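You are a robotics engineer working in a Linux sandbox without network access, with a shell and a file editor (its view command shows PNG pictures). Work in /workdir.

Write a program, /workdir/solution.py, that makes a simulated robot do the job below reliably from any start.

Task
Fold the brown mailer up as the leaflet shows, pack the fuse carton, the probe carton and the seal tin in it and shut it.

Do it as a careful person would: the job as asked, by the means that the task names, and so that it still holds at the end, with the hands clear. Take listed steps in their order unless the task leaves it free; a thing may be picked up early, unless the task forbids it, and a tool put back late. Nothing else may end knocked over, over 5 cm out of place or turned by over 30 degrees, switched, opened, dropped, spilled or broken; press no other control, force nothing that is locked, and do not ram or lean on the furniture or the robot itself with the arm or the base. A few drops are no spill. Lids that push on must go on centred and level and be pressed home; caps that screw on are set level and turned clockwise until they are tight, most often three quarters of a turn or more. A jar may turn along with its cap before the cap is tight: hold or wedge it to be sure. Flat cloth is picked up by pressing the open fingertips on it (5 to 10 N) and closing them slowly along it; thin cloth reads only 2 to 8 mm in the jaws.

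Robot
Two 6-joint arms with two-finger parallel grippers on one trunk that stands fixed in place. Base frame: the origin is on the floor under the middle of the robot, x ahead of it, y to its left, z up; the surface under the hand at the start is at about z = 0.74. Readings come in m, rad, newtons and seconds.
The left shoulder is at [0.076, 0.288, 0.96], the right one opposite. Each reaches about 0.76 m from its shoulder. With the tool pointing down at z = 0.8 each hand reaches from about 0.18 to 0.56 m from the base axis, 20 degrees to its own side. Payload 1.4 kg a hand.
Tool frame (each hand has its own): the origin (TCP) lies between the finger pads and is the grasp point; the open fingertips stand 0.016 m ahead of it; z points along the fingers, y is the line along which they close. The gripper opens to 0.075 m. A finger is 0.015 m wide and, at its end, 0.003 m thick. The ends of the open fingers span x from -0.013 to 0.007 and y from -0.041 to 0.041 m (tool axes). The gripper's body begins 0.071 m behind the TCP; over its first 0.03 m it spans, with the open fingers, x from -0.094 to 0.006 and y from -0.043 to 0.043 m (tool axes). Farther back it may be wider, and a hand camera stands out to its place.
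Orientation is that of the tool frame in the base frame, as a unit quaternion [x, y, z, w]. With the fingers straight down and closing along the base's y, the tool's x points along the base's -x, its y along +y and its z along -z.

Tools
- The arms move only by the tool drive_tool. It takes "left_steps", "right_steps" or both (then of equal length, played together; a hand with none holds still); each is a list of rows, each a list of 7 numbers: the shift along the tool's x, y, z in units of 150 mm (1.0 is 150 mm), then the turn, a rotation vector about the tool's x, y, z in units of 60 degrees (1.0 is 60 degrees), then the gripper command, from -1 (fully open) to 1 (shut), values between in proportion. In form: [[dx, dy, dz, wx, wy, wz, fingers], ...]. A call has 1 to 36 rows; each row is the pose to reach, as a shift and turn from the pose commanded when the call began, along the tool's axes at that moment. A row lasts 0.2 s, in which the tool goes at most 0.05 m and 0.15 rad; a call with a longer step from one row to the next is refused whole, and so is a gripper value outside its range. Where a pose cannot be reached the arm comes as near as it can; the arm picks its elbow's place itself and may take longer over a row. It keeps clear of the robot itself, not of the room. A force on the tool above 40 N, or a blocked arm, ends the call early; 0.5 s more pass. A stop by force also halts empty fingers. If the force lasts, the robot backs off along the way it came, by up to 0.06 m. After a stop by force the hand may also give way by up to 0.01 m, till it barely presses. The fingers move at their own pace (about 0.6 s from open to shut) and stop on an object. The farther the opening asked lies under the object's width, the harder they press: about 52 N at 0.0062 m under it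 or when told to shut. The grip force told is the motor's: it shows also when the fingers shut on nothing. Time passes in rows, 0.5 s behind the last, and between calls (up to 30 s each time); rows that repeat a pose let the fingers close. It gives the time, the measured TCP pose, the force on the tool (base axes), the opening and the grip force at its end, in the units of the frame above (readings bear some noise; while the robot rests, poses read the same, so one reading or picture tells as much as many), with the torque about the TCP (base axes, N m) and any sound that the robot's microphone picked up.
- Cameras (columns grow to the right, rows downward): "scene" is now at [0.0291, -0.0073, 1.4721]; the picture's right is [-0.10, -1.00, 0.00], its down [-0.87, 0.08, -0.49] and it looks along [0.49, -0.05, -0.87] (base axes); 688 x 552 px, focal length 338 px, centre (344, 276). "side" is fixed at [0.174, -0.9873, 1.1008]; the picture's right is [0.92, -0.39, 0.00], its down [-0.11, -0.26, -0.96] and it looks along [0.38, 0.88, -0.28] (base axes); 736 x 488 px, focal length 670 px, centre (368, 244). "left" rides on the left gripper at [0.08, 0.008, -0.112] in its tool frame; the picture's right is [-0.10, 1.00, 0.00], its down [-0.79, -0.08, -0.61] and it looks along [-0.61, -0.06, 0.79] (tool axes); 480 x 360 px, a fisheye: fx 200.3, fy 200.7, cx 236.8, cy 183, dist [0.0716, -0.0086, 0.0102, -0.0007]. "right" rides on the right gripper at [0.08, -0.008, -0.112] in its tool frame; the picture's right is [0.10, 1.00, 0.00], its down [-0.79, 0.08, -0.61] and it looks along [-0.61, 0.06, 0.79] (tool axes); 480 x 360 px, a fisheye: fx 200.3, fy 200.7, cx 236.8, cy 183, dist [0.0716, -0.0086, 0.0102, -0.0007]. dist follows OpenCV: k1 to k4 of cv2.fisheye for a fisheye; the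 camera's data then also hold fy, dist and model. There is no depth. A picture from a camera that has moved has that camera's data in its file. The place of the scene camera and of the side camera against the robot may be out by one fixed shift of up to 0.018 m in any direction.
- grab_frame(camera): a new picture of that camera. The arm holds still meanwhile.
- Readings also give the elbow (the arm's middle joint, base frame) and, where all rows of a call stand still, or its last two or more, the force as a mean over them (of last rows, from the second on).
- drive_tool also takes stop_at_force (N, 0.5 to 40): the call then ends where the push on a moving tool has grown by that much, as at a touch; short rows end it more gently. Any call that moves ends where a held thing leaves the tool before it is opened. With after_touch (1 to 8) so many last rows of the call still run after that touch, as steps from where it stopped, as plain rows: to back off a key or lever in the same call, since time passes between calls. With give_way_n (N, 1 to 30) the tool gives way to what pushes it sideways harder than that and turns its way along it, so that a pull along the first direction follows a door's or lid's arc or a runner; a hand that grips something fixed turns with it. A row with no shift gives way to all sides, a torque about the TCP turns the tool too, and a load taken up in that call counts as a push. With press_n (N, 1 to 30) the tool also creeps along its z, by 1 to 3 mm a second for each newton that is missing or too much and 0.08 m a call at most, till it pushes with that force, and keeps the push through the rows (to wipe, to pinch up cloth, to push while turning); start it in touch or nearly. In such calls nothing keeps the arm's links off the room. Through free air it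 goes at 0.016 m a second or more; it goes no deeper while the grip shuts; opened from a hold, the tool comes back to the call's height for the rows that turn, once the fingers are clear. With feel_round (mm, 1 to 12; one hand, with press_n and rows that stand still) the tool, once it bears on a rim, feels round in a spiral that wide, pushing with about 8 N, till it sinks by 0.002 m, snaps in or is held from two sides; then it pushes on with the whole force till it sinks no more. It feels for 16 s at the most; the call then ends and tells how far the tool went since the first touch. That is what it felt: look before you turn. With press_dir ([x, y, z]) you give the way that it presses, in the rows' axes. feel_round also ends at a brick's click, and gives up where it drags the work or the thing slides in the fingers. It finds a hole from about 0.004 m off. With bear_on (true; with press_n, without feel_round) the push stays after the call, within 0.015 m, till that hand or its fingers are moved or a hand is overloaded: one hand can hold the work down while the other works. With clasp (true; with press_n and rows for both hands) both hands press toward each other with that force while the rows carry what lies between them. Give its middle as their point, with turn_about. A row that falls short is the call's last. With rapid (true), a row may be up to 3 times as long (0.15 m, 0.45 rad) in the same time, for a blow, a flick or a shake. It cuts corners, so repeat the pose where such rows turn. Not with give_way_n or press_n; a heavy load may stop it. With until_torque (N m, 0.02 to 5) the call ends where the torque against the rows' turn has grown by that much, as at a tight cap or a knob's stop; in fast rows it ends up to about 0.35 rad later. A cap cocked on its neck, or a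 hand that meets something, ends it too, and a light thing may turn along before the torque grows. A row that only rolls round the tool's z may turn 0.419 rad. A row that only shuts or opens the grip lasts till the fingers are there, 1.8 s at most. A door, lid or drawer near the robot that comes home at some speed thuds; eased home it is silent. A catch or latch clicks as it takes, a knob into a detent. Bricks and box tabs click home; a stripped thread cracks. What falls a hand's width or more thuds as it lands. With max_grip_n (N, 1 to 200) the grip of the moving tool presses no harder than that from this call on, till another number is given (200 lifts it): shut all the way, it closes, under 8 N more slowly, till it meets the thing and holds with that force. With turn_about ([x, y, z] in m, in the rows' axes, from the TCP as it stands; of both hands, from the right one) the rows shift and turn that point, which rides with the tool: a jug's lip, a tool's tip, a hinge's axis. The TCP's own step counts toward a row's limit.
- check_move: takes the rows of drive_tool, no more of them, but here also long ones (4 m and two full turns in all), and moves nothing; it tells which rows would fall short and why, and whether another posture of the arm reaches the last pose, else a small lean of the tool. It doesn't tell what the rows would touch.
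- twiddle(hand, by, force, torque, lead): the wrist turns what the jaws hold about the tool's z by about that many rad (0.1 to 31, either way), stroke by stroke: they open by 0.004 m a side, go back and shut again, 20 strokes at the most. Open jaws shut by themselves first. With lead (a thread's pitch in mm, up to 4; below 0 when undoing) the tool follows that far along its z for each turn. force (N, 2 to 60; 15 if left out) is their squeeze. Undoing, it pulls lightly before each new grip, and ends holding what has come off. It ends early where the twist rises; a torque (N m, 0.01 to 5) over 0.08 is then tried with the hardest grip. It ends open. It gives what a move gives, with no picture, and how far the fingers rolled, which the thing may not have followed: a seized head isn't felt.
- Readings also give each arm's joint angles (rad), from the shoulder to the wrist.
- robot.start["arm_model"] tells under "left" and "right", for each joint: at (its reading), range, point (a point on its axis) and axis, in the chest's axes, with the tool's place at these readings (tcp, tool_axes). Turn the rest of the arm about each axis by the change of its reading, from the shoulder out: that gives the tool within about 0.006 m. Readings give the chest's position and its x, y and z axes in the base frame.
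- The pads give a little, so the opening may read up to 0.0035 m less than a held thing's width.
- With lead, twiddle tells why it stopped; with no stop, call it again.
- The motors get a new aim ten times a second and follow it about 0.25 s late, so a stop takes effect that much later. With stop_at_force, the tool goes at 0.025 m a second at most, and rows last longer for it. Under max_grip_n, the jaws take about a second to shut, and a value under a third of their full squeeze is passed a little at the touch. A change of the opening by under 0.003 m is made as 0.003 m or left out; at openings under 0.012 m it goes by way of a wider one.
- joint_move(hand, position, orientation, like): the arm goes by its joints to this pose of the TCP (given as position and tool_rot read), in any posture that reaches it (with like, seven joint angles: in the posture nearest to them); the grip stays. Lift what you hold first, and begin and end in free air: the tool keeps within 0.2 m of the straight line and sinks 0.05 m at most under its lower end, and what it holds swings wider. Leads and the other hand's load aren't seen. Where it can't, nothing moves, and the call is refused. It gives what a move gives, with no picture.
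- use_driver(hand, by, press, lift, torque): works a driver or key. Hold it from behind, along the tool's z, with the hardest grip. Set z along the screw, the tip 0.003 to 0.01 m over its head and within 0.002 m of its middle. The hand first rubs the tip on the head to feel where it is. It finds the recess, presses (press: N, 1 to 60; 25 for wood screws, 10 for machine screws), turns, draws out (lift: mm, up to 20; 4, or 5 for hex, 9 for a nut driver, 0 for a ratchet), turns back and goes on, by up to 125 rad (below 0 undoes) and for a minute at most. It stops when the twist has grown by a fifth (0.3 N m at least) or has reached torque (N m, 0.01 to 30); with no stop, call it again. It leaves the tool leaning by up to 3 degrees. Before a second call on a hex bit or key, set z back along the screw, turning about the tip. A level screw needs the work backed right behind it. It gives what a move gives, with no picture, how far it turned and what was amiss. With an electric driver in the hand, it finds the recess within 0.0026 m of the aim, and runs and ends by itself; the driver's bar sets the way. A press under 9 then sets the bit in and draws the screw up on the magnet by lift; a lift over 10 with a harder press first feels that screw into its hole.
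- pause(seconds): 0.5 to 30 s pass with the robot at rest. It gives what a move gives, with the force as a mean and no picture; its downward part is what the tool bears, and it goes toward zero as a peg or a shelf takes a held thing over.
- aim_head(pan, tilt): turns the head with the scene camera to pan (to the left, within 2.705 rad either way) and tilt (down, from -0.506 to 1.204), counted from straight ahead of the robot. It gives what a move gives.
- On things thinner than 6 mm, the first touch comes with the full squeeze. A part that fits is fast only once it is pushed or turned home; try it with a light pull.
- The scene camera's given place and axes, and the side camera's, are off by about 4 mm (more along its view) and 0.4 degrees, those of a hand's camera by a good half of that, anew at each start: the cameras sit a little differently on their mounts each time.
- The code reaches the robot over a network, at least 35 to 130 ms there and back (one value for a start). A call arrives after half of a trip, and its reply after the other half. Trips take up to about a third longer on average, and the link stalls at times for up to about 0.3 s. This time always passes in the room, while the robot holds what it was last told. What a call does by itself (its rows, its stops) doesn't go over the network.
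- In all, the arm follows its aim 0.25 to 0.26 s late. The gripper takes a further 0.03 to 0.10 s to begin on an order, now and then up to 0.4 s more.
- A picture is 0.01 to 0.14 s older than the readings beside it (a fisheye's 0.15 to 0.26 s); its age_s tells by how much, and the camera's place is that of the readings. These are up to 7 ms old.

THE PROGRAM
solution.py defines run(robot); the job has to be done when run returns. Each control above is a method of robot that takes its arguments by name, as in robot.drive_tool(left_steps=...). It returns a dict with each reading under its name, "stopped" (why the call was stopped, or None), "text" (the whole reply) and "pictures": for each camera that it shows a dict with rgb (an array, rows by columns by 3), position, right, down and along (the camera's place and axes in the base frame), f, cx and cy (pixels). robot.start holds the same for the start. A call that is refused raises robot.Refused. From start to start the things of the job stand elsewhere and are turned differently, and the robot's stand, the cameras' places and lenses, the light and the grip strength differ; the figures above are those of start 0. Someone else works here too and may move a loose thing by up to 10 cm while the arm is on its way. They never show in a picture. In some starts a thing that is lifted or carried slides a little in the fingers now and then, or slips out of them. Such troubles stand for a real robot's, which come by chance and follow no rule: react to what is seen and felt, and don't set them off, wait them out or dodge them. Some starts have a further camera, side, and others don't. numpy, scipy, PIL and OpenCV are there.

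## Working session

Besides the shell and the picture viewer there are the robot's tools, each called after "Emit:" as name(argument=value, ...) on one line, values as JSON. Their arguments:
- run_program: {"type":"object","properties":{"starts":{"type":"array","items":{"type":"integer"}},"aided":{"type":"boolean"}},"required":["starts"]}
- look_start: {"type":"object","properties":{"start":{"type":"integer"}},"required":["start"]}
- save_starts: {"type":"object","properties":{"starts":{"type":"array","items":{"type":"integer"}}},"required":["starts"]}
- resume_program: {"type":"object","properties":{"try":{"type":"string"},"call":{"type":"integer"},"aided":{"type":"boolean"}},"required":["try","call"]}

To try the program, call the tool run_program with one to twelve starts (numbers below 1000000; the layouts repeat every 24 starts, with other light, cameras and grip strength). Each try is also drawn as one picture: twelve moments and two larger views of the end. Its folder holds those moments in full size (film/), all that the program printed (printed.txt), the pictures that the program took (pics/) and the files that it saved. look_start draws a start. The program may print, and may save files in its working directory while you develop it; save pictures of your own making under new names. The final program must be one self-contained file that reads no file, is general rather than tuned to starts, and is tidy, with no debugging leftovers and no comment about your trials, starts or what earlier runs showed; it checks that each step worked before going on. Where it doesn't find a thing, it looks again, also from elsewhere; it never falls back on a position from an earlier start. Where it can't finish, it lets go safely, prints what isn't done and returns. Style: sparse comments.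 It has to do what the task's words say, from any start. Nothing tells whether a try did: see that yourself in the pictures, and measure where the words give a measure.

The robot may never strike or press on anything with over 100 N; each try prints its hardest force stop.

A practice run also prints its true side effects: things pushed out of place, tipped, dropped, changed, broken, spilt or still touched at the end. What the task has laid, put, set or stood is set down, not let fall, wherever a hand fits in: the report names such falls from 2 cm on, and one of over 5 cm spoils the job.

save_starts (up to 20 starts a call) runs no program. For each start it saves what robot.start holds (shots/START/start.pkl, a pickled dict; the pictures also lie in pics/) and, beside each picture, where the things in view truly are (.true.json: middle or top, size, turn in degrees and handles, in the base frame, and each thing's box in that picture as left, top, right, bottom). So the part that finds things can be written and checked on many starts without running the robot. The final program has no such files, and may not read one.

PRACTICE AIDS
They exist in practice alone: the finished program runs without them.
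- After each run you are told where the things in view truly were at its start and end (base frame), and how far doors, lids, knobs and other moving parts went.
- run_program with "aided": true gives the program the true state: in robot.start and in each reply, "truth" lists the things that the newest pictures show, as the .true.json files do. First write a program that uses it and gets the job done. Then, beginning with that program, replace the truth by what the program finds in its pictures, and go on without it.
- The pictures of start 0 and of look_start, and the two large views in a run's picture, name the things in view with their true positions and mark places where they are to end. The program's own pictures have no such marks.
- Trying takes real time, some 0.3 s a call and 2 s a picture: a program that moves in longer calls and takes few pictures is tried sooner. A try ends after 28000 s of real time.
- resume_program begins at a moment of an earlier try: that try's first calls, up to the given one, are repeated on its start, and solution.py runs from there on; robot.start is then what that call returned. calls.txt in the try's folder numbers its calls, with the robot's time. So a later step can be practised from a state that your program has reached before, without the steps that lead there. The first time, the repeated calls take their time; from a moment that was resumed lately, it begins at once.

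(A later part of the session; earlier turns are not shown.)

Emit:
run_program(starts=[145,147,149,150,151,154,157,158,164,165,166,167])

```text
start 145: the program ran to its end; ended at 1427 s after 653 calls; force stops 0; side effects: none; picture: runs/070_start145/film.png
truly, at the start (base frame, m): brown mailer middle [0.402, -0.114, 0.741], turned 134.0 degrees; fuse carton middle [0.393, 0.317, 0.748], turned -30.0 degrees; brown mailer inside top [0.4, -0.117, 0.743], turned 134.0 degrees; probe carton middle [0.301, 0.219, 0.75], turned 100.0 degrees; seal tin middle [0.355, -0.422, 0.748], turned -98.0 degrees; brown mailer back wall middle [0.334, -0.181, 0.741], turned to -0.0 degrees (shut 90.0, open 0.0); brown mailer lid middle [0.267, -0.246, 0.741], turned to -0.0 degrees (shut 90.0, open 0.0); brown mailer right inner wall middle [0.258, 0.034, 0.741], turned to 0.0 degrees (shut 90.0, open 0.0); brown mailer left back ear middle [0.421, -0.268, 0.741], turned to 0.0 degrees (shut 90.0, open 0.0); brown mailer right front ear middle [0.384, 0.039, 0.741], turned to -0.0 degrees (shut 90.0, open 0.0); brown mailer right wall top middle [0.284, 0.007, 0.741], turned to 0.0 degrees (shut 90.0, open 0.0); brown mailer left lid wing middle [0.345, -0.327, 0.741], turned to 0.0 degrees (shut 90.0, open 0.0); brown mailer right back ear middle [0.249, -0.092, 0.741], turned to 0.0 degrees (shut 90.0, open 0.0); brown mailer right outer wall middle [0.31, -0.019, 0.741], turned to 0.0 degrees (shut 90.0, open 0.0); brown mailer left outer wall middle [0.495, -0.209, 0.741], turned to 0.0 degrees (shut 90.0, open 0.0); brown mailer right lid wing middle [0.188, -0.166, 0.741], turned to 0.0 degrees (shut 90.0, open 0.0)
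truly, at the end (base frame, m): brown mailer middle [0.379, 0.011, 0.741], turned -90.0 degrees; fuse carton middle [0.386, 0.059, 0.751], turned -3.0 degrees; brown mailer inside top [0.383, 0.011, 0.743], turned -90.0 degrees; probe carton middle [0.383, 0.011, 0.753], turned -180.0 degrees; seal tin middle [0.4, -0.036, 0.751], turned -37.0 degrees
truly, parts that move: brown mailer back wall turns from 90 (shut) to 0 (open) degrees: -0 at the start, -0 to 138.4 on the way, 91 at the end; brown mailer lid turns from 90 (shut) to 0 (open) degrees: -0 at the start, -6.9 to 91.2 on the way, 91.2 at the end; brown mailer right inner wall turns from 90 (shut) to 0 (open) degrees: 0 at the start, 0 to 121.1 on the way, 91.4 at the end; brown mailer left back ear turns from 90 (shut) to 0 (open) degrees: 0 at the start, -1.1 to 140.7 on the way, 89.6 at the end; brown mailer right front ear turns from 90 (shut) to 0 (open) degrees: -0 at the start, -11.2 to 142.5 on the way, 89.5 at the end; brown mailer right wall top turns from 90 (shut) to 0 (open) degrees: 0 at the start, 0 to 90.1 on the way, 88 at the end; brown mailer left lid wing turns from 90 (shut) to 0 (open) degrees: 0 at the start, 0 to 159.1 on the way, 94.7 at the end; brown mailer right back ear turns from 90 (shut) to 0 (open) degrees: 0 at the start, -7.1 to 141.9 on the way, 89.6 at the end
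The mailer is folded, packed and shut.

start 147: the program ran to its end; ended at 1466 s after 674 calls; force stops 0; side effects: none; picture: runs/070_start147/film.png
truly, at the start (base frame, m): brown mailer middle [0.464, 0.001, 0.741], turned -130.0 degrees; fuse carton middle [0.451, 0.272, 0.748], turned 155.0 degrees; brown mailer inside top [0.467, -0.001, 0.743], turned -130.0 degrees; probe carton middle [0.626, 0.303, 0.75], turned 82.0 degrees; seal tin middle [0.497, -0.43, 0.748], turned 77.0 degrees; brown mailer left front ear middle [0.469, 0.156, 0.741], turned to -0.0 degrees (shut 90.0, open 0.0); brown mailer right front ear middle [0.313, -0.033, 0.741], turned to -0.0 degrees (shut 90.0, open 0.0); brown mailer front wall middle [0.39, 0.062, 0.741], turned to 0.0 degrees (shut 90.0, open 0.0); brown mailer right inner wall middle [0.332, -0.158, 0.741], turned to 0.0 degrees (shut 90.0, open 0.0); brown mailer right wall top middle [0.355, -0.13, 0.741], turned to 0.0 degrees (shut 90.0, open 0.0); brown mailer right outer wall middle [0.379, -0.101, 0.741], turned to 0.0 degrees (shut 90.0, open 0.0); brown mailer left outer wall middle [0.548, 0.103, 0.741], turned to 0.0 degrees (shut 90.0, open 0.0); brown mailer left wall top middle [0.572, 0.132, 0.741], turned to 0.0 degrees (shut 90.0, open 0.0); brown mailer left inner wall middle [0.595, 0.16, 0.741], turned to 0.0 degrees (shut 90.0, open 0.0); brown mailer right back ear middle [0.458, -0.153, 0.741], turned to 0.0 degrees (shut 90.0, open 0.0); brown mailer left back ear middle [0.614, 0.036, 0.741], turned to 0.0 degrees (shut 90.0, open 0.0)
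truly, at the end (base frame, m): brown mailer middle [0.379, 0.01, 0.741], turned -89.0 degrees; fuse carton middle [0.38, 0.057, 0.751], turned 178.0 degrees; brown mailer inside top [0.383, 0.011, 0.743], turned -89.0 degrees; probe carton middle [0.381, 0.01, 0.753], turned 5.0 degrees; seal tin middle [0.403, -0.033, 0.751], turned 166.0 degrees
truly, parts that move: brown mailer left front ear turns from 90 (shut) to 0 (open) degrees: -0 at the start, -9 to 143.2 on the way, 89.5 at the end; brown mailer right front ear turns from 90 (shut) to 0 (open) degrees: -0 at the start, -6.9 to 139.1 on the way, 89.5 at the end; brown mailer front wall turns from 90 (shut) to 0 (open) degrees: 0 at the start, 0 to 139.3 on the way, 89.3 at the end; brown mailer right inner wall turns from 90 (shut) to 0 (open) degrees: 0 at the start, 0 to 121.7 on the way, 91.3 at the end; brown mailer right wall top turns from 90 (shut) to 0 (open) degrees: 0 at the start, 0 to 90.3 on the way, 88 at the end; brown mailer right outer wall turns from 90 (shut) to 0 (open) degrees: 0 at the start, 0 to 91.7 on the way, 89.6 at the end; brown mailer left outer wall turns from 90 (shut) to 0 (open) degrees: 0 at the start, 0 to 90.4 on the way, 89.6 at the end; brown mailer left wall top turns from 90 (shut) to 0 (open) degrees: 0 at the start, -0.5 to 98.2 on the way, 90.1 at the end
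Trying to set the probe carton aside: a place is out of the left arm's reach.
The mailer is folded, packed and shut.

start 149: the program ran to its end; ended at 1463 s after 647 calls; force stops 0; side effects: none; picture: runs/070_start149/film.png
truly, at the start (base frame, m): brown mailer middle [0.32, -0.07, 0.741], turned -81.0 degrees; fuse carton middle [0.407, 0.237, 0.748], turned 41.0 degrees; brown mailer inside top [0.324, -0.069, 0.743], turned -81.0 degrees; probe carton middle [0.556, 0.205, 0.75], turned -152.0 degrees; seal tin middle [0.392, -0.41, 0.748], turned 14.0 degrees; brown mailer left wall top middle [0.293, 0.098, 0.741], turned to 0.0 degrees (shut 90.0, open 0.0); brown mailer left inner wall middle [0.287, 0.134, 0.741], turned to 0.0 degrees (shut 90.0, open 0.0); brown mailer left outer wall middle [0.299, 0.061, 0.741], turned to 0.0 degrees (shut 90.0, open 0.0); brown mailer left back ear middle [0.393, 0.066, 0.741], turned to 0.0 degrees (shut 90.0, open 0.0); brown mailer left front ear middle [0.207, 0.036, 0.741], turned to -0.0 degrees (shut 90.0, open 0.0); brown mailer right outer wall middle [0.342, -0.201, 0.741], turned to 0.0 degrees (shut 90.0, open 0.0); brown mailer front wall middle [0.226, -0.085, 0.741], turned to 0.0 degrees (shut 90.0, open 0.0); brown mailer right front ear middle [0.247, -0.206, 0.741], turned to -0.0 degrees (shut 90.0, open 0.0); brown mailer left lid wing middle [0.489, 0.072, 0.741], turned to 0.0 degrees (shut 90.0, open 0.0); brown mailer back wall middle [0.415, -0.054, 0.741], turned to -0.0 degrees (shut 90.0, open 0.0); brown mailer right wall top middle [0.348, -0.238, 0.741], turned to 0.0 degrees (shut 90.0, open 0.0)
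truly, at the end (base frame, m): brown mailer middle [0.374, 0.008, 0.741], turned -89.0 degrees; fuse carton middle [0.375, 0.055, 0.751], turned -5.0 degrees; brown mailer inside top [0.378, 0.009, 0.743], turned -89.0 degrees; probe carton middle [0.378, 0.007, 0.753], turned -180.0 degrees; seal tin middle [0.397, -0.038, 0.751], turned 110.0 degrees
truly, parts that move: brown mailer left wall top turns from 90 (shut) to 0 (open) degrees: 0 at the start, -0.1 to 98.3 on the way, 90.1 at the end; brown mailer left inner wall turns from 90 (shut) to 0 (open) degrees: 0 at the start, 0 to 110.4 on the way, 89.3 at the end; brown mailer left outer wall turns from 90 (shut) to 0 (open) degrees: 0 at the start, 0 to 90.4 on the way, 89.6 at the end; brown mailer left back ear turns from 90 (shut) to 0 (open) degrees: 0 at the start, -1.1 to 139.4 on the way, 89.6 at the end; brown mailer left front ear turns from 90 (shut) to 0 (open) degrees: -0 at the start, -8.7 to 141.7 on the way, 89.5 at the end; brown mailer right outer wall turns from 90 (shut) to 0 (open) degrees: 0 at the start, 0 to 92.1 on the way, 89.6 at the end; brown mailer front wall turns from 90 (shut) to 0 (open) degrees: 0 at the start, 0 to 139.2 on the way, 89.6 at the end; brown mailer right front ear turns from 90 (shut) to 0 (open) degrees: -0 at the start, -8.7 to 143.2 on the way, 89.5 at the end
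The mailer is folded, packed and shut.

start 150: the program ran to its end; ended at 1399 s after 644 calls; force stops 0; side effects: none; picture: runs/070_start150/film.png
truly, at the start (base frame, m): brown mailer middle [0.402, -0.066, 0.741], turned -75.0 degrees; fuse carton middle [0.464, 0.174, 0.748], turned -93.0 degrees; brown mailer inside top [0.405, -0.065, 0.743], turned -75.0 degrees; probe carton middle [0.489, 0.39, 0.75], turned -74.0 degrees; seal tin middle [0.359, -0.39, 0.748], turned -78.0 degrees; brown mailer front wall middle [0.31, -0.09, 0.741], turned to 0.0 degrees (shut 90.0, open 0.0); brown mailer left inner wall middle [0.349, 0.134, 0.741], turned to 0.0 degrees (shut 90.0, open 0.0); brown mailer left wall top middle [0.358, 0.098, 0.741], turned to 0.0 degrees (shut 90.0, open 0.0); brown mailer right front ear middle [0.342, -0.208, 0.741], turned to -0.0 degrees (shut 90.0, open 0.0); brown mailer left outer wall middle [0.368, 0.062, 0.741], turned to 0.0 degrees (shut 90.0, open 0.0); brown mailer left back ear middle [0.461, 0.077, 0.741], turned to 0.0 degrees (shut 90.0, open 0.0); brown mailer right outer wall middle [0.436, -0.194, 0.741], turned to 0.0 degrees (shut 90.0, open 0.0); brown mailer left front ear middle [0.279, 0.028, 0.741], turned to -0.0 degrees (shut 90.0, open 0.0); brown mailer right wall top middle [0.445, -0.23, 0.741], turned to 0.0 degrees (shut 90.0, open 0.0); brown mailer back wall middle [0.494, -0.041, 0.741], turned to -0.0 degrees (shut 90.0, open 0.0); brown mailer right inner wall middle [0.455, -0.266, 0.741], turned to 0.0 degrees (shut 90.0, open 0.0)
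truly, at the end (base frame, m): brown mailer middle [0.385, 0.005, 0.741], turned -90.0 degrees; fuse carton middle [0.386, 0.053, 0.751], turned 172.0 degrees; brown mailer inside top [0.389, 0.005, 0.743], turned -90.0 degrees; probe carton middle [0.386, 0.003, 0.753], turned 178.0 degrees; seal tin middle [0.407, -0.043, 0.751], turned -10.0 degrees
truly, parts that move: brown mailer front wall turns from 90 (shut) to 0 (open) degrees: 0 at the start, 0 to 136.9 on the way, 89.3 at the end; brown mailer left inner wall turns from 90 (shut) to 0 (open) degrees: 0 at the start, 0 to 108.1 on the way, 89 at the end; brown mailer left wall top turns from 90 (shut) to 0 (open) degrees: 0 at the start, -0.1 to 98.5 on the way, 90.4 at the end; brown mailer right front ear turns from 90 (shut) to 0 (open) degrees: -0 at the start, -1.3 to 144.6 on the way, 89.5 at the end; brown mailer left outer wall turns from 90 (shut) to 0 (open) degrees: 0 at the start, 0 to 90.4 on the way, 89.6 at the end; brown mailer left back ear turns from 90 (shut) to 0 (open) degrees: 0 at the start, -1.1 to 141.5 on the way, 89.6 at the end; brown mailer right outer wall turns from 90 (shut) to 0 (open) degrees: 0 at the start, 0 to 91.2 on the way, 89.6 at the end; brown mailer left front ear turns from 90 (shut) to 0 (open) degrees: -0 at the start, -4.5 to 140.7 on the way, 89.5 at the end
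The mailer is folded, packed and shut.

start 151: the program ran to its end; ended at 1518 s after 703 calls; force stops 0; side effects: none; picture: runs/070_start151/film.png
truly, at the start (base frame, m): brown mailer middle [0.367, 0.039, 0.741], turned 37.0 degrees; fuse carton middle [0.343, 0.433, 0.748], turned -144.0 degrees; brown mailer inside top [0.365, 0.042, 0.743], turned 37.0 degrees; probe carton middle [0.42, 0.349, 0.75], turned 92.0 degrees; seal tin middle [0.328, -0.216, 0.748], turned 68.0 degrees; brown mailer right lid wing middle [0.344, 0.259, 0.741], turned to 0.0 degrees (shut 90.0, open 0.0); brown mailer left outer wall middle [0.261, -0.04, 0.741], turned to 0.0 degrees (shut 90.0, open 0.0); brown mailer left back ear middle [0.213, 0.041, 0.741], turned to 0.0 degrees (shut 90.0, open 0.0); brown mailer left wall top middle [0.231, -0.062, 0.741], turned to 0.0 degrees (shut 90.0, open 0.0); brown mailer left inner wall middle [0.202, -0.084, 0.741], turned to 0.0 degrees (shut 90.0, open 0.0); brown mailer lid middle [0.254, 0.191, 0.741], turned to -0.0 degrees (shut 90.0, open 0.0); brown mailer right back ear middle [0.409, 0.188, 0.741], turned to 0.0 degrees (shut 90.0, open 0.0); brown mailer left front ear middle [0.325, -0.11, 0.741], turned to -0.0 degrees (shut 90.0, open 0.0); brown mailer back wall middle [0.31, 0.116, 0.741], turned to -0.0 degrees (shut 90.0, open 0.0); brown mailer tuck flap middle [0.2, 0.263, 0.741], turned to -0.0 degrees (shut 90.0, open 0.0); brown mailer front wall middle [0.424, -0.037, 0.741], turned to 0.0 degrees (shut 90.0, open 0.0)
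truly, at the end (base frame, m): brown mailer middle [0.384, -0.002, 0.741], turned -91.0 degrees; fuse carton middle [0.39, 0.046, 0.751], turned 177.0 degrees; brown mailer inside top [0.388, -0.002, 0.743], turned -91.0 degrees; probe carton middle [0.385, -0.004, 0.753], turned -2.0 degrees; seal tin middle [0.405, -0.05, 0.751], turned 54.0 degrees
truly, parts that move: brown mailer right lid wing turns from 90 (shut) to 0 (open) degrees: 0 at the start, 0 to 157.7 on the way, 93.8 at the end; brown mailer left outer wall turns from 90 (shut) to 0 (open) degrees: 0 at the start, 0 to 90.4 on the way, 89.6 at the end; brown mailer left back ear turns from 90 (shut) to 0 (open) degrees: 0 at the start, -1.1 to 140.6 on the way, 89.6 at the end; brown mailer left wall top turns from 90 (shut) to 0 (open) degrees: 0 at the start, 0 to 98.1 on the way, 90.4 at the end; brown mailer left inner wall turns from 90 (shut) to 0 (open) degrees: 0 at the start, 0 to 103.7 on the way, 89 at the end; brown mailer lid turns from 90 (shut) to 0 (open) degrees: -0 at the start, -6.8 to 91.1 on the way, 91.1 at the end; brown mailer right back ear turns from 90 (shut) to 0 (open) degrees: 0 at the start, -4.9 to 139.8 on the way, 89.6 at the end; brown mailer left front ear turns from 90 (shut) to 0 (open) degrees: -0 at the start, -7.6 to 142.8 on the way, 89.5 at the end
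The mailer is folded, packed and shut.

start 154: the program ran to its end; ended at 1326 s after 602 calls; force stops 0; side effects: none; picture: runs/070_start154/film.png
truly, at the start (base frame, m): brown mailer middle [0.389, 0.022, 0.741], turned -112.0 degrees; fuse carton middle [0.289, 0.376, 0.748], turned 46.0 degrees; brown mailer inside top [0.393, 0.021, 0.743], turned -112.0 degrees; probe carton middle [0.585, 0.377, 0.75], turned 176.0 degrees; seal tin middle [0.393, -0.28, 0.748], turned -73.0 degrees; brown mailer right front ear middle [0.256, -0.057, 0.741], turned to -0.0 degrees (shut 90.0, open 0.0); brown mailer right outer wall middle [0.34, -0.101, 0.741], turned to 0.0 degrees (shut 90.0, open 0.0); brown mailer right wall top middle [0.326, -0.136, 0.741], turned to 0.0 degrees (shut 90.0, open 0.0); brown mailer front wall middle [0.3, 0.057, 0.741], turned to 0.0 degrees (shut 90.0, open 0.0); brown mailer right inner wall middle [0.313, -0.17, 0.741], turned to 0.0 degrees (shut 90.0, open 0.0); brown mailer left front ear middle [0.347, 0.171, 0.741], turned to -0.0 degrees (shut 90.0, open 0.0); brown mailer right back ear middle [0.431, -0.127, 0.741], turned to 0.0 degrees (shut 90.0, open 0.0); brown mailer left wall top middle [0.452, 0.18, 0.741], turned to 0.0 degrees (shut 90.0, open 0.0); brown mailer left inner wall middle [0.465, 0.214, 0.741], turned to 0.0 degrees (shut 90.0, open 0.0); brown mailer left outer wall middle [0.438, 0.145, 0.741], turned to 0.0 degrees (shut 90.0, open 0.0); brown mailer back wall middle [0.478, -0.013, 0.741], turned to -0.0 degrees (shut 90.0, open 0.0)
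truly, at the end (base frame, m): brown mailer middle [0.384, -0.003, 0.741], turned -92.0 degrees; fuse carton middle [0.384, 0.046, 0.751], turned -9.0 degrees; brown mailer inside top [0.388, -0.003, 0.743], turned -92.0 degrees; probe carton middle [0.387, -0.004, 0.753], turned 177.0 degrees; seal tin middle [0.405, -0.052, 0.751], turned -4.0 degrees
truly, parts that move: brown mailer right front ear turns from 90 (shut) to 0 (open) degrees: -0 at the start, -6.9 to 143.3 on the way, 89.5 at the end; brown mailer right outer wall turns from 90 (shut) to 0 (open) degrees: 0 at the start, 0 to 91 on the way, 89.6 at the end; brown mailer right wall top turns from 90 (shut) to 0 (open) degrees: 0 at the start, 0 to 90 on the way, 88 at the end; brown mailer front wall turns from 90 (shut) to 0 (open) degrees: 0 at the start, 0 to 139.6 on the way, 89.3 at the end; brown mailer right inner wall turns from 90 (shut) to 0 (open) degrees: 0 at the start, 0 to 122 on the way, 91.4 at the end; brown mailer left front ear turns from 90 (shut) to 0 (open) degrees: -0 at the start, -9.6 to 143.8 on the way, 89.5 at the end; brown mailer right back ear turns from 90 (shut) to 0 (open) degrees: 0 at the start, -5.5 to 142 on the way, 89.6 at the end; brown mailer left wall top turns from 90 (shut) to 0 (open) degrees: 0 at the start, -0.1 to 98.4 on the way, 91.3 at the end
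The mailer is folded, packed and shut.

start 157: the program ran to its end; ended at 1334 s after 618 calls; force stops 0; side effects: none; picture: runs/070_start157/film.png
truly, at the start (base frame, m): brown mailer middle [0.486, 0.099, 0.741], turned 144.0 degrees; fuse carton middle [0.412, 0.351, 0.748], turned -171.0 degrees; brown mailer inside top [0.483, 0.096, 0.743], turned 144.0 degrees; probe carton middle [0.362, 0.468, 0.75], turned 24.0 degrees; seal tin middle [0.219, -0.217, 0.748], turned 145.0 degrees; brown mailer right lid wing middle [0.282, 0.013, 0.741], turned to 0.0 degrees (shut 90.0, open 0.0); brown mailer right inner wall middle [0.319, 0.222, 0.741], turned to 0.0 degrees (shut 90.0, open 0.0); brown mailer lid middle [0.373, -0.053, 0.741], turned to -0.0 degrees (shut 90.0, open 0.0); brown mailer tuck flap middle [0.319, -0.126, 0.741], turned to -0.0 degrees (shut 90.0, open 0.0); brown mailer right wall top middle [0.349, 0.2, 0.741], turned to 0.0 degrees (shut 90.0, open 0.0); brown mailer right front ear middle [0.443, 0.248, 0.741], turned to -0.0 degrees (shut 90.0, open 0.0); brown mailer right back ear middle [0.331, 0.096, 0.741], turned to 0.0 degrees (shut 90.0, open 0.0); brown mailer right outer wall middle [0.379, 0.178, 0.741], turned to 0.0 degrees (shut 90.0, open 0.0); brown mailer back wall middle [0.429, 0.022, 0.741], turned to -0.0 degrees (shut 90.0, open 0.0); brown mailer left lid wing middle [0.463, -0.12, 0.741], turned to 0.0 degrees (shut 90.0, open 0.0); brown mailer front wall middle [0.542, 0.176, 0.741], turned to 0.0 degrees (shut 90.0, open 0.0)
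truly, at the end (base frame, m): brown mailer middle [0.378, 0.009, 0.741], turned -89.0 degrees; fuse carton middle [0.381, 0.055, 0.751], turned 177.0 degrees; brown mailer inside top [0.382, 0.009, 0.743], turned -89.0 degrees; probe carton middle [0.38, 0.006, 0.753], turned 1.0 degrees; seal tin middle [0.401, -0.043, 0.751], turned -146.0 degrees
truly, parts that move: brown mailer right lid wing turns from 90 (shut) to 0 (open) degrees: 0 at the start, -0.3 to 159.7 on the way, 94.9 at the end; brown mailer right inner wall turns from 90 (shut) to 0 (open) degrees: 0 at the start, 0 to 122.5 on the way, 90.7 at the end; brown mailer lid turns from 90 (shut) to 0 (open) degrees: -0 at the start, -6.6 to 91.4 on the way, 91.4 at the end; brown mailer tuck flap turns from 90 (shut) to 0 (open) degrees: -0 at the start, -0 to 115.1 on the way, 88.2 at the end; brown mailer right wall top turns from 90 (shut) to 0 (open) degrees: 0 at the start, 0 to 90.1 on the way, 88.7 at the end; brown mailer right front ear turns from 90 (shut) to 0 (open) degrees: -0 at the start, -9.1 to 144.6 on the way, 89.5 at the end; brown mailer right back ear turns from 90 (shut) to 0 (open) degrees: 0 at the start, -6 to 142.1 on the way, 89.6 at the end; brown mailer right outer wall turns from 90 (shut) to 0 (open) degrees: 0 at the start, 0 to 91.6 on the way, 89.6 at the end
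The mailer is folded, packed and shut.

start 158: the program ran to its end; ended at 1429 s after 693 calls; force stops 0; side effects: spare fuses was dropped, not set down; fuse carton was let fall 10 cm into its place; picture: runs/070_start158/film.png
truly, at the start (base frame, m): brown mailer middle [0.51, 0.025, 0.741], turned 178.0 degrees; fuse carton middle [0.505, 0.334, 0.748], turned -112.0 degrees; brown mailer inside top [0.51, 0.021, 0.743], turned 178.0 degrees; probe carton middle [0.366, 0.347, 0.75], turned -9.0 degrees; seal tin middle [0.377, -0.382, 0.748], turned -16.0 degrees; brown mailer right inner wall middle [0.303, 0.03, 0.741], turned to 0.0 degrees (shut 90.0, open 0.0); brown mailer right back ear middle [0.385, -0.066, 0.741], turned to 0.0 degrees (shut 90.0, open 0.0); brown mailer right wall top middle [0.34, 0.029, 0.741], turned to 0.0 degrees (shut 90.0, open 0.0); brown mailer right front ear middle [0.39, 0.122, 0.741], turned to -0.0 degrees (shut 90.0, open 0.0); brown mailer right outer wall middle [0.378, 0.028, 0.741], turned to 0.0 degrees (shut 90.0, open 0.0); brown mailer right lid wing middle [0.392, -0.162, 0.741], turned to 0.0 degrees (shut 90.0, open 0.0); brown mailer front wall middle [0.513, 0.12, 0.741], turned to 0.0 degrees (shut 90.0, open 0.0); brown mailer back wall middle [0.507, -0.071, 0.741], turned to -0.0 degrees (shut 90.0, open 0.0); brown mailer lid middle [0.505, -0.165, 0.741], turned to -0.0 degrees (shut 90.0, open 0.0); brown mailer tuck flap middle [0.502, -0.255, 0.741], turned to -0.0 degrees (shut 90.0, open 0.0); brown mailer left front ear middle [0.635, 0.116, 0.741], turned to -0.0 degrees (shut 90.0, open 0.0)
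truly, at the end (base frame, m): brown mailer middle [0.403, 0.004, 0.741], turned -91.0 degrees; fuse carton middle [0.39, 0.057, 0.751], turned 171.0 degrees; brown mailer inside top [0.407, 0.004, 0.743], turned -91.0 degrees; probe carton middle [0.404, 0.003, 0.753], turned -2.0 degrees; seal tin middle [0.422, -0.044, 0.751], turned 67.0 degrees
truly, parts that move: brown mailer right inner wall turns from 90 (shut) to 0 (open) degrees: 0 at the start, 0 to 122.2 on the way, 91.1 at the end; brown mailer right back ear turns from 90 (shut) to 0 (open) degrees: 0 at the start, -5.5 to 141.1 on the way, 89.6 at the end; brown mailer right wall top turns from 90 (shut) to 0 (open) degrees: 0 at the start, 0 to 90.3 on the way, 88.2 at the end; brown mailer right front ear turns from 90 (shut) to 0 (open) degrees: -0 at the start, -7.7 to 144.8 on the way, 89.5 at the end; brown mailer right outer wall turns from 90 (shut) to 0 (open) degrees: 0 at the start, 0 to 91.2 on the way, 89.6 at the end; brown mailer right lid wing turns from 90 (shut) to 0 (open) degrees: 0 at the start, 0 to 160.4 on the way, 95.4 at the end; brown mailer front wall turns from 90 (shut) to 0 (open) degrees: 0 at the start, 0 to 139.9 on the way, 89.8 at the end; brown mailer back wall turns from 90 (shut) to 0 (open) degrees: -0 at the start, -0 to 137.6 on the way, 89.9 at the end
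Trying to set the seal tin aside: the seal tin is not in the jaws.
Trying to pack the fuse carton: the fuse carton is not in the jaws.
The mailer is folded, packed and shut.

start 164: the program ran to its end; ended at 1168 s after 540 calls; force stops 0; side effects: none; picture: runs/070_start164/film.png
truly, at the start (base frame, m): brown mailer middle [0.504, 0.062, 0.741], turned 139.0 degrees; fuse carton middle [0.356, 0.361, 0.748], turned -115.0 degrees; brown mailer inside top [0.501, 0.059, 0.743], turned 139.0 degrees; probe carton middle [0.655, 0.267, 0.75], turned -76.0 degrees; seal tin middle [0.575, -0.431, 0.748], turned 88.0 degrees; brown mailer tuck flap middle [0.32, -0.149, 0.741], turned to -0.0 degrees (shut 90.0, open 0.0); brown mailer right inner wall middle [0.348, 0.197, 0.741], turned to 0.0 degrees (shut 90.0, open 0.0); brown mailer lid middle [0.38, -0.081, 0.741], turned to -0.0 degrees (shut 90.0, open 0.0); brown mailer right wall top middle [0.376, 0.173, 0.741], turned to 0.0 degrees (shut 90.0, open 0.0); brown mailer right lid wing middle [0.294, -0.008, 0.741], turned to 0.0 degrees (shut 90.0, open 0.0); brown mailer right outer wall middle [0.404, 0.149, 0.741], turned to 0.0 degrees (shut 90.0, open 0.0); brown mailer right front ear middle [0.473, 0.213, 0.741], turned to -0.0 degrees (shut 90.0, open 0.0); brown mailer left lid wing middle [0.464, -0.155, 0.741], turned to 0.0 degrees (shut 90.0, open 0.0); brown mailer back wall middle [0.441, -0.01, 0.741], turned to -0.0 degrees (shut 90.0, open 0.0); brown mailer right back ear middle [0.35, 0.071, 0.741], turned to 0.0 degrees (shut 90.0, open 0.0); brown mailer left back ear middle [0.535, -0.09, 0.741], turned to 0.0 degrees (shut 90.0, open 0.0)
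truly, at the end (base frame, m): brown mailer middle [0.39, 0.002, 0.741], turned -90.0 degrees; fuse carton middle [0.39, 0.042, 0.751], turned -179.0 degrees; brown mailer inside top [0.394, 0.002, 0.743], turned -90.0 degrees; probe carton middle [0.655, 0.267, 0.75], turned -76.0 degrees; seal tin middle [0.575, -0.431, 0.748], turned 88.0 degrees
truly, parts that move: brown mailer tuck flap turns from 90 (shut) to 0 (open) degrees: -0 at the start, -0 to 45.6 on the way, 17.4 at the end; brown mailer right inner wall turns from 90 (shut) to 0 (open) degrees: 0 at the start, 0 to 117.6 on the way, 91.2 at the end; brown mailer lid turns from 90 (shut) to 0 (open) degrees: -0 at the start, -1.4 to 13.1 on the way, -0.8 at the end; brown mailer right wall top turns from 90 (shut) to 0 (open) degrees: 0 at the start, 0 to 90.2 on the way, 88.2 at the end; brown mailer right lid wing turns from 90 (shut) to 0 (open) degrees: 0 at the start, 0 to 0 on the way, 0 at the end; brown mailer right outer wall turns from 90 (shut) to 0 (open) degrees: 0 at the start, -0.2 to 90.5 on the way, 89.6 at the end; brown mailer right front ear turns from 90 (shut) to 0 (open) degrees: -0 at the start, -10.1 to 143.7 on the way, 89.5 at the end; brown mailer left lid wing turns from 90 (shut) to 0 (open) degrees: 0 at the start, 0 to 0 on the way, 0 at the end
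Trying to pack the probe carton: the probe carton is not in the jaws.
Trying to pack the probe carton: the probe carton is not in the jaws.
Trying to pack the probe carton: the probe carton is not in the jaws.
Trying to pack the probe carton: the probe carton is not in the jaws.
Trying to pack the probe carton: the probe carton is not in the jaws.
Stopped: could not pack the probe carton. Not done: packing, shutting the lid.

start 165: the program ran to its end; ended at 1466 s after 696 calls; force stops 0; side effects: none; picture: runs/070_start165/film.png
truly, at the start (base frame, m): brown mailer middle [0.424, -0.088, 0.741], turned -49.0 degrees; fuse carton middle [0.378, 0.264, 0.748], turned -20.0 degrees; brown mailer inside top [0.427, -0.086, 0.743], turned -49.0 degrees; probe carton middle [0.447, 0.333, 0.75], turned 4.0 degrees; seal tin middle [0.378, -0.396, 0.748], turned 39.0 degrees; brown mailer front wall middle [0.352, -0.151, 0.741], turned to 0.0 degrees (shut 90.0, open 0.0); brown mailer right front ear middle [0.433, -0.243, 0.741], turned to -0.0 degrees (shut 90.0, open 0.0); brown mailer left back ear middle [0.415, 0.066, 0.741], turned to 0.0 degrees (shut 90.0, open 0.0); brown mailer left inner wall middle [0.289, 0.068, 0.741], turned to 0.0 degrees (shut 90.0, open 0.0); brown mailer left front ear middle [0.273, -0.057, 0.741], turned to -0.0 degrees (shut 90.0, open 0.0); brown mailer left wall top middle [0.313, 0.04, 0.741], turned to 0.0 degrees (shut 90.0, open 0.0); brown mailer left lid wing middle [0.495, 0.121, 0.741], turned to 0.0 degrees (shut 90.0, open 0.0); brown mailer right outer wall middle [0.511, -0.189, 0.741], turned to 0.0 degrees (shut 90.0, open 0.0); brown mailer left outer wall middle [0.338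, 0.012, 0.741], turned to 0.0 degrees (shut 90.0, open 0.0); brown mailer right wall top middle [0.535, -0.217, 0.741], turned to 0.0 degrees (shut 90.0, open 0.0); brown mailer back wall middle [0.497, -0.026, 0.741], turned to -0.0 degrees (shut 90.0, open 0.0)
truly, at the end (base frame, m): brown mailer middle [0.378, 0.001, 0.741], turned -91.0 degrees; fuse carton middle [0.379, 0.049, 0.751], turned -6.0 degrees; brown mailer inside top [0.382, 0.001, 0.743], turned -91.0 degrees; probe carton middle [0.382, 0.002, 0.753], turned 2.0 degrees; seal tin middle [0.397, -0.043, 0.751], turned 107.0 degrees
truly, parts that move: brown mailer front wall turns from 90 (shut) to 0 (open) degrees: 0 at the start, 0 to 139.8 on the way, 89.3 at the end; brown mailer right front ear turns from 90 (shut) to 0 (open) degrees: -0 at the start, -9.2 to 146.5 on the way, 89.5 at the end; brown mailer left back ear turns from 90 (shut) to 0 (open) degrees: 0 at the start, -1.2 to 140.7 on the way, 89.6 at the end; brown mailer left inner wall turns from 90 (shut) to 0 (open) degrees: 0 at the start, 0 to 100.9 on the way, 89.2 at the end; brown mailer left front ear turns from 90 (shut) to 0 (open) degrees: -0 at the start, -10.2 to 145.2 on the way, 89.5 at the end; brown mailer left wall top turns from 90 (shut) to 0 (open) degrees: 0 at the start, 0 to 98 on the way, 90.2 at the end; brown mailer left lid wing turns from 90 (shut) to 0 (open) degrees: 0 at the start, 0 to 159.8 on the way, 94.9 at the end; brown mailer right outer wall turns from 90 (shut) to 0 (open) degrees: 0 at the start, 0 to 91.7 on the way, 89.6 at the end
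The mailer is folded, packed and shut.

start 166: the program ran to its end; ended at 1442 s after 664 calls; force stops 1, the hardest at 40 N; side effects: none; picture: runs/070_start166/film.png
truly, at the start (base frame, m): brown mailer middle [0.491, 0.052, 0.741], turned 28.0 degrees; fuse carton middle [0.459, 0.489, 0.748], turned -75.0 degrees; brown mailer inside top [0.489, 0.056, 0.743], turned 28.0 degrees; probe carton middle [0.317, 0.448, 0.75], turned 100.0 degrees; seal tin middle [0.406, -0.345, 0.748], turned 101.0 degrees; brown mailer tuck flap middle [0.358, 0.298, 0.741], turned to -0.0 degrees (shut 90.0, open 0.0); brown mailer left inner wall middle [0.309, -0.046, 0.741], turned to 0.0 degrees (shut 90.0, open 0.0); brown mailer left wall top middle [0.341, -0.029, 0.741], turned to 0.0 degrees (shut 90.0, open 0.0); brown mailer lid middle [0.401, 0.219, 0.741], turned to -0.0 degrees (shut 90.0, open 0.0); brown mailer left outer wall middle [0.374, -0.011, 0.741], turned to 0.0 degrees (shut 90.0, open 0.0); brown mailer left lid wing middle [0.302, 0.166, 0.741], turned to 0.0 degrees (shut 90.0, open 0.0); brown mailer left back ear middle [0.338, 0.077, 0.741], turned to 0.0 degrees (shut 90.0, open 0.0); brown mailer right lid wing middle [0.5, 0.273, 0.741], turned to 0.0 degrees (shut 90.0, open 0.0); brown mailer left front ear middle [0.428, -0.089, 0.741], turned to -0.0 degrees (shut 90.0, open 0.0); brown mailer back wall middle [0.446, 0.136, 0.741], turned to -0.0 degrees (shut 90.0, open 0.0); brown mailer right back ear middle [0.554, 0.193, 0.741], turned to 0.0 degrees (shut 90.0, open 0.0)
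truly, at the end (base frame, m): brown mailer middle [0.385, -0.002, 0.741], turned -92.0 degrees; fuse carton middle [0.394, 0.045, 0.751], turned 172.0 degrees; brown mailer inside top [0.389, -0.002, 0.743], turned -92.0 degrees; probe carton middle [0.386, -0.003, 0.753], turned -2.0 degrees; seal tin middle [0.405, -0.05, 0.751], turned 130.0 degrees
truly, parts that move: brown mailer tuck flap turns from 90 (shut) to 0 (open) degrees: -0 at the start, -0 to 114.9 on the way, 88.1 at the end; brown mailer left inner wall turns from 90 (shut) to 0 (open) degrees: 0 at the start, 0 to 104.6 on the way, 89.2 at the end; brown mailer left wall top turns from 90 (shut) to 0 (open) degrees: 0 at the start, 0 to 98.1 on the way, 90.2 at the end; brown mailer lid turns from 90 (shut) to 0 (open) degrees: -0 at the start, -7 to 91.5 on the way, 91.5 at the end; brown mailer left outer wall turns from 90 (shut) to 0 (open) degrees: 0 at the start, 0 to 90.4 on the way, 89.6 at the end; brown mailer left lid wing turns from 90 (shut) to 0 (open) degrees: 0 at the start, 0 to 164.9 on the way, 98.2 at the end; brown mailer left back ear turns from 90 (shut) to 0 (open) degrees: 0 at the start, -1.1 to 140.9 on the way, 89.6 at the end; brown mailer right lid wing turns from 90 (shut) to 0 (open) degrees: 0 at the start, 0 to 156.2 on the way, 93 at the end
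The mailer is folded, packed and shut.

start 167: the program ran to its end; ended at 1475 s after 671 calls; force stops 0; side effects: none; picture: runs/070_start167/film.png
truly, at the start (base frame, m): brown mailer middle [0.431, 0.051, 0.741], turned 2.0 degrees; fuse carton middle [0.232, 0.382, 0.748], turned 14.0 degrees; brown mailer inside top [0.431, 0.055, 0.743], turned 2.0 degrees; probe carton middle [0.26, 0.316, 0.75], turned -177.0 degrees; seal tin middle [0.248, -0.416, 0.748], turned -86.0 degrees; brown mailer left lid wing middle [0.313, 0.237, 0.741], turned to 0.0 degrees (shut 90.0, open 0.0); brown mailer left back ear middle [0.305, 0.141, 0.741], turned to 0.0 degrees (shut 90.0, open 0.0); brown mailer lid middle [0.425, 0.24, 0.741], turned to -0.0 degrees (shut 90.0, open 0.0); brown mailer back wall middle [0.428, 0.146, 0.741], turned to -0.0 degrees (shut 90.0, open 0.0); brown mailer tuck flap middle [0.423, 0.33, 0.741], turned to -0.0 degrees (shut 90.0, open 0.0); brown mailer left outer wall middle [0.298, 0.047, 0.741], turned to 0.0 degrees (shut 90.0, open 0.0); brown mailer left wall top middle [0.261, 0.046, 0.741], turned to 0.0 degrees (shut 90.0, open 0.0); brown mailer left inner wall middle [0.224, 0.045, 0.741], turned to 0.0 degrees (shut 90.0, open 0.0); brown mailer right lid wing middle [0.538, 0.244, 0.741], turned to 0.0 degrees (shut 90.0, open 0.0); brown mailer right back ear middle [0.55, 0.148, 0.741], turned to 0.0 degrees (shut 90.0, open 0.0); brown mailer left front ear middle [0.311, -0.047, 0.741], turned to -0.0 degrees (shut 90.0, open 0.0)
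truly, at the end (base frame, m): brown mailer middle [0.388, 0.003, 0.741], turned -93.0 degrees; fuse carton middle [0.393, 0.05, 0.751], turned -10.0 degrees; brown mailer inside top [0.392, 0.003, 0.743], turned -93.0 degrees; probe carton middle [0.39, 0.002, 0.753], turned 177.0 degrees; seal tin middle [0.406, -0.048, 0.751], turned -58.0 degrees
truly, parts that move: brown mailer left lid wing turns from 90 (shut) to 0 (open) degrees: 0 at the start, 0 to 162.4 on the way, 96.6 at the end; brown mailer left back ear turns from 90 (shut) to 0 (open) degrees: 0 at the start, -1.1 to 142.1 on the way, 89.6 at the end; brown mailer lid turns from 90 (shut) to 0 (open) degrees: -0 at the start, -7.1 to 91.3 on the way, 91.3 at the end; brown mailer back wall turns from 90 (shut) to 0 (open) degrees: -0 at the start, -0 to 137.7 on the way, 90.9 at the end; brown mailer tuck flap turns from 90 (shut) to 0 (open) degrees: -0 at the start, -0 to 115 on the way, 88.3 at the end; brown mailer left outer wall turns from 90 (shut) to 0 (open) degrees: 0 at the start, 0 to 90.4 on the way, 89.6 at the end; brown mailer left wall top turns from 90 (shut) to 0 (open) degrees: 0 at the start, -0.1 to 98.2 on the way, 91 at the end; brown mailer left inner wall turns from 90 (shut) to 0 (open) degrees: 0 at the start, 0 to 105.3 on the way, 88.4 at the end
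The mailer is folded, packed and shut.
```

```bash
cd /workdir/dev; cp ../solution.py final_070.py; cat src/k_pack.py
```

```text
GRIP = 10.0


def grasp(T, width, lean, slide, skew=0.0, tilt=0.0):
    """The aim for jaws across an item at the pose T, with the fingers leaning along its x."""
    R = T[:3, :3] @ rot(EZ, skew) @ rot(EX, tilt) @ pointing(EX, lean, -EX)
    return aim_at(apply(T, (slide, 0, 2.5 + 8.5 * abs(sind(lean)) + width / 2 * abs(sind(tilt)))), R, width)


class Packer(Closer):
    """The ways of finding and moving the things that go into the mailer."""

    def in_tray(self, item):
        x, y, _ = apply(inv(self.box.T), item.T[:3, 3])
        return abs(x) < FLOOR_X and abs(y) < FLOOR_Y

    def find(self, items, *names, reach=np.inf):
        """Updates items from new pictures, looking no farther than reach from where they were."""
        pics = [self.eyes.picture(name) for name in names or ["scene"]]
        frames = self.box.frames()
        walls = [apply(frames[k], [(*p, 0) for p in PANELS[k][3]])
                 for k in ("front", "outer+", "outer-") if self.box.angles[k] > 60]
        for pic in pics:
            pic.hide([stand_piece(self.stand)] + walls, 1)
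        for item in items:
            old, item.T, item.packed = item.T, find_item(pics, item, self.limits, reach), False
            if item.T is None:
                continue
            if old is not None and abs(wrap(yaw_of(item.T) - yaw_of(old))) > 90:
                item.T = item.T @ pose(R=rot(EZ, 180))
            if walls and self.in_tray(item):
                x, y, _ = apply(inv(self.box.T), item.corners()).T
                item.T[2, 3] += 2 * HALF
                item.packed = np.abs(x).max() < 82 and -53 < y.min() and y.max() < 66
        self.note("found")
        return all(item.T is not None for item in items)

    def seek(self, item):
        """Finds an item anew, if need be with the hands' cameras from several places."""
        if self.find([item], reach=130):
            return
        self.park()
        if self.find([item]):
            return
        for x, y in ((330, 60), (330, 380), (420, 250)):
            for arm in self.rig.arms.values():
                self.travel(arm, Aim(pose((x, arm.side * y, BENCH + 290), pointing(EX, 25, -EX)), OPEN))
                seen = self.find([item], arm.name)
                self.park(arm)
                if seen:
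                    return
        raise Failed(f"the {item.name} is nowhere to be seen")

    def choose_grasp(self, arm, item, goals):
        """A grasp that has room where the item lies and along one of the goals, each a list of its poses."""
        start, item.T = item.T, None
        things = self.around(arm)
        item.T, width = start, item.size[1]
        if item.round:
            headings, slides, tilts = range(0, 360, 20), [0], [0]
        else:
            headings, slides, tilts = (0, 180), (0, -10, 10, -22), (0, -8, 8)
        options = list(product(headings, (22, 12, 32, 2, 42, -10, -22, -32), (24, 12), slides, (0, -14, 14, -26, 26), tilts))

        def cost(option):
            _, lean, spare, slide, skew, tilt = option
            return 0.05 * abs(lean - 20) - 0.15 * spare + 0.1 * abs(slide) + 0.25 * abs(skew) + 0.35 * abs(tilt)

        for need in (9, 4, 0, -5):
            ends = {}
            for heading, lean, spare, slide, skew, tilt in sorted(options, key=cost):
                turned = pose(R=rot(EZ, heading))
                opening = min(width / cosd(skew) + spare + 0.6 * abs(skew), OPEN)
                aim = grasp(start @ turned, opening, lean, slide, skew, tilt)
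                if any(self.room(arm, aim.shifted(height * EZ), things) < max(need, 0) for height in (0, 35)):
                    continue
                if (lean, slide) not in ends:
                    ways = ([grasp(T, width + 7, lean, slide) for T in goal] for goal in goals)
                    roomy = (way for way in ways if all(self.room(arm, end, things) >= need - 6 for end in way))
                    ends[lean, slide] = next(roomy, None)
                if ends[lean, slide]:
                    return aim, ends[lean, slide]
        return None

    def pick(self, arm, item, aim):
        planned = item.T
        self.travel(arm, aim.shifted(35 * EZ))
        if not self.find([item], "scene", arm.name, reach=150):
            raise Moved(f"the {item.name} is gone")
        if item.round:
            item.T[:3, :3] = planned[:3, :3]
        shift, turn = gap(planned, item.T)
        if shift > 15 or turn > 15:
            raise Moved(f"the {item.name} has moved")
        aim = aim.but(T=item.T @ inv(planned) @ aim.T)
        arm.engaged = True
        self.arrive(arm, aim.shifted(30 * EZ), aim.shifted(20 * EZ), speed=40, still=2)
        lag = arm.spot() - arm.aim.spot()
        for depth in (-2, 1.5, 5, 8):
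            self.move(arm, aim.shifted(-lag - depth * EZ), speed=30, still=2)
            held_up = (arm.spot() - arm.aim.spot() - lag)[2]
            if held_up > 2.2:
                break
        self.note("down", arm)
        self.move(arm, arm.aim.shifted((held_up + 2.5) * EZ), still=0)
        self.grip(arm, GRIP)
        self.note("gripped", arm)
        arm.cargo = balls(apply(inv(arm.T), item.balls()[:, :3]), item.size[2] / 2)
        item.T, item.packed = None, False
        self.check_hold(arm, item)
        self.move(arm, arm.aim.shifted(35 * EZ), resume=0)

    def check_hold(self, arm, item):
        if not -7 < arm.width - item.size[1] < 4:
            raise Failed(f"the {item.name} is not in the jaws")

    def shift_item(self, arm, item, goals, by_way_of=None):
        """Picks an item up and sets it down along one of the goals; tells whether a grasp was found for that."""
        chosen = self.choose_grasp(arm, item, goals)
        if chosen is None:
            return False
        aim, way = chosen
        held = [end.but(width=0.0) for end in way]
        try:
            self.pick(arm, item, aim)
            if by_way_of is not None:
                low = held[0].shifted(by_way_of - held[0].spot())
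                if self.room(arm, low, self.around(arm)) > 25:
                    self.travel(arm, low)
            self.check_hold(arm, item)
            self.travel(arm, held[0])
            self.check_hold(arm, item)
            if by_way_of is not None:
                self.confirm(arm, 7.0)
            self.move(arm, *held[1:], held[-1].shifted(-5 * EZ), speed=50, still=2, resume=0)
            self.note("set down", arm)
            eased = arm.aim.shifted((arm.spot() - arm.aim.spot()) * 0.8 * EZ)
            self.move(arm, eased, eased.but(width=way[-1].width), still=4)
            item.T = flat_pose(*way[-1].spot()[:2], 0)
            above = way[0].shifted((way[-1].spot() - way[1].spot()) * (1, 1, 0))
            self.move(arm, way[-1].shifted(25 * EZ), above, max_grip_n=200)
            arm.engaged = False
        except Failed:
            self.put_back(arm, item)
            raise
        finally:
            arm.cargo = None
        return True

    def put_back(self, arm, item):
        """Sets down whatever a hand may still hold, at a free place on the bench."""
        if arm.cargo is not None and arm.width > 8:
            hand = arm.aim.but(force=(0, 0, 0))
            above = hand.shifted(self.parking(arm, item)[0][0][:3, 3] + 5 * EZ - hand.spot())
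            self.travel(arm, above)
            self.move(arm, above.shifted(-38 * EZ), speed=40, resume=0)
        self.free(arm)

    def parking(self, arm, item, zone=None):
        """Goals for an item on its own side of the bench, clear of the other things and of a zone."""
        (near, _), (right, left) = self.limits
        others = [other.balls() for other in self.items if other is not item and other.T is not None]
        others = np.vstack([self.standing, card_balls(self.box), *others])
        found = []
        for x, y in product(np.arange(near + 70, near + 330, 20), arm.side * np.arange(330, 660, 20)):
            outward = yaw_of(pose(R=axes(EZ, vec(x, y, 0) - arm.chain.points[0])))
            for turn in (0, -40, 40):
                T = flat_pose(x, y, outward + turn)
                corners = item.corners(T)
                if corners[:, 1].min() < right + 25 or corners[:, 1].max() > left - 25 or apart(item.balls(T), others) < 40:
                    continue
                if zone is None or (corners[:, :2] @ zone[:, :2].T + zone[:, 2]).max(1).min() > 10:
                    found.append((np.hypot(x - 330, abs(y) - 400) + 0.3 * abs(turn), [pose(35 * EZ) @ T, T]))
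        if not found:
            raise Failed(f"there is no free place for the {item.name}")
        return [goal for _, goal in sorted(found, key=lambda pair: pair[0])[:60]]

    def draw(self, arm, item, by):
        """Drags an item under a fingertip."""
        start, item.T = item.T, None
        things = self.around(arm)
        item.T = start
        places = [apply(start, (0, 0, item.size[2])) + 8 * unit(by) + t * by for t in np.linspace(0, 1, 5)]
        ways = [self.dragging(arm, places, lean, camera) for lean in (35, 45, 55, 62, 0, -20, -35) for camera in (0, -90, 90)]
        way = max(ways, key=lambda way: min(10, *[self.room(arm, aim, things) for aim in way + [way[0].shifted(20 * EZ)]]))
        self.travel(arm, way[0].shifted(20 * EZ))
        arm.engaged = True
        self.move(arm, way[0], way[0].but(force=-3 * EZ), *[aim.but(force=1.2 * unit(by) - 3 * EZ) for aim in way], speed=40)
        self.free(arm)

    def hand_for(self, item):
        return self.rig.left if item.T[1, 3] > (60 if item.round else -60) else self.rig.right

    def set_aside(self, item, zone=None):
        """Puts an item at a free place; one that can't be grasped where it lies is drawn within easy reach."""
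        arm = self.hand_for(item)
        self.park(self.rig.other(arm))
        if not self.shift_item(arm, item, self.parking(arm, item, zone)):
            inward = (arm.chain.points[0] - item.T[:3, 3]) * (1, 1, 0)
            self.draw(arm, item, 100 * unit(inward) * np.sign(np.linalg.norm(inward) - 300))

    def pack(self, item, lowered_at, ends_at):
        """Lowers an item into the tray where there is room and slides it up to its place.

        The tin is taken across the tray and goes in tilted, which keeps the wrist off the upright lid."""
        arm, height = self.hand_for(item), 2 * HALF
        heading, y, tilt = (180, 20, 18) if item.round else (90, 4, 0)
        self.find([other for other in self.items if other.packed], reach=130)
        for other in self.items:
            if other.packed and apart(other.balls(), item.balls(self.box.T @ flat_pose(lowered_at, y, 90, height))) < -4:
                lowered_at = ends_at = apply(inv(self.box.T), other.T[:3, 3])[0]
                height += other.size[2]
        height += item.size[1] / 2 * sind(tilt)
        gliding = height + (2 if item.round else 6)
        way = ((lowered_at, y - 12 - 0.7 * tilt, 95), (lowered_at, y - tilt / 3, height + 26), (lowered_at, y, gliding),
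               (ends_at, y, gliding), (ends_at, y, height))
        goal = [self.box.T @ pose(place, rot(EX, tilt) @ rot(EZ, heading)) for place in way]
        self.park(self.rig.other(arm))
        if self.shift_item(arm, item, [goal], self.box.at(-arm.side * 220, -15, 40)):
            return
        if self.in_tray(item):
            self.draw(arm, item, (self.box.at(0.8 * ends_at, 8) - item.T[:3, 3]) * (1, 1, 0))
        else:
            self.set_aside(item)
```

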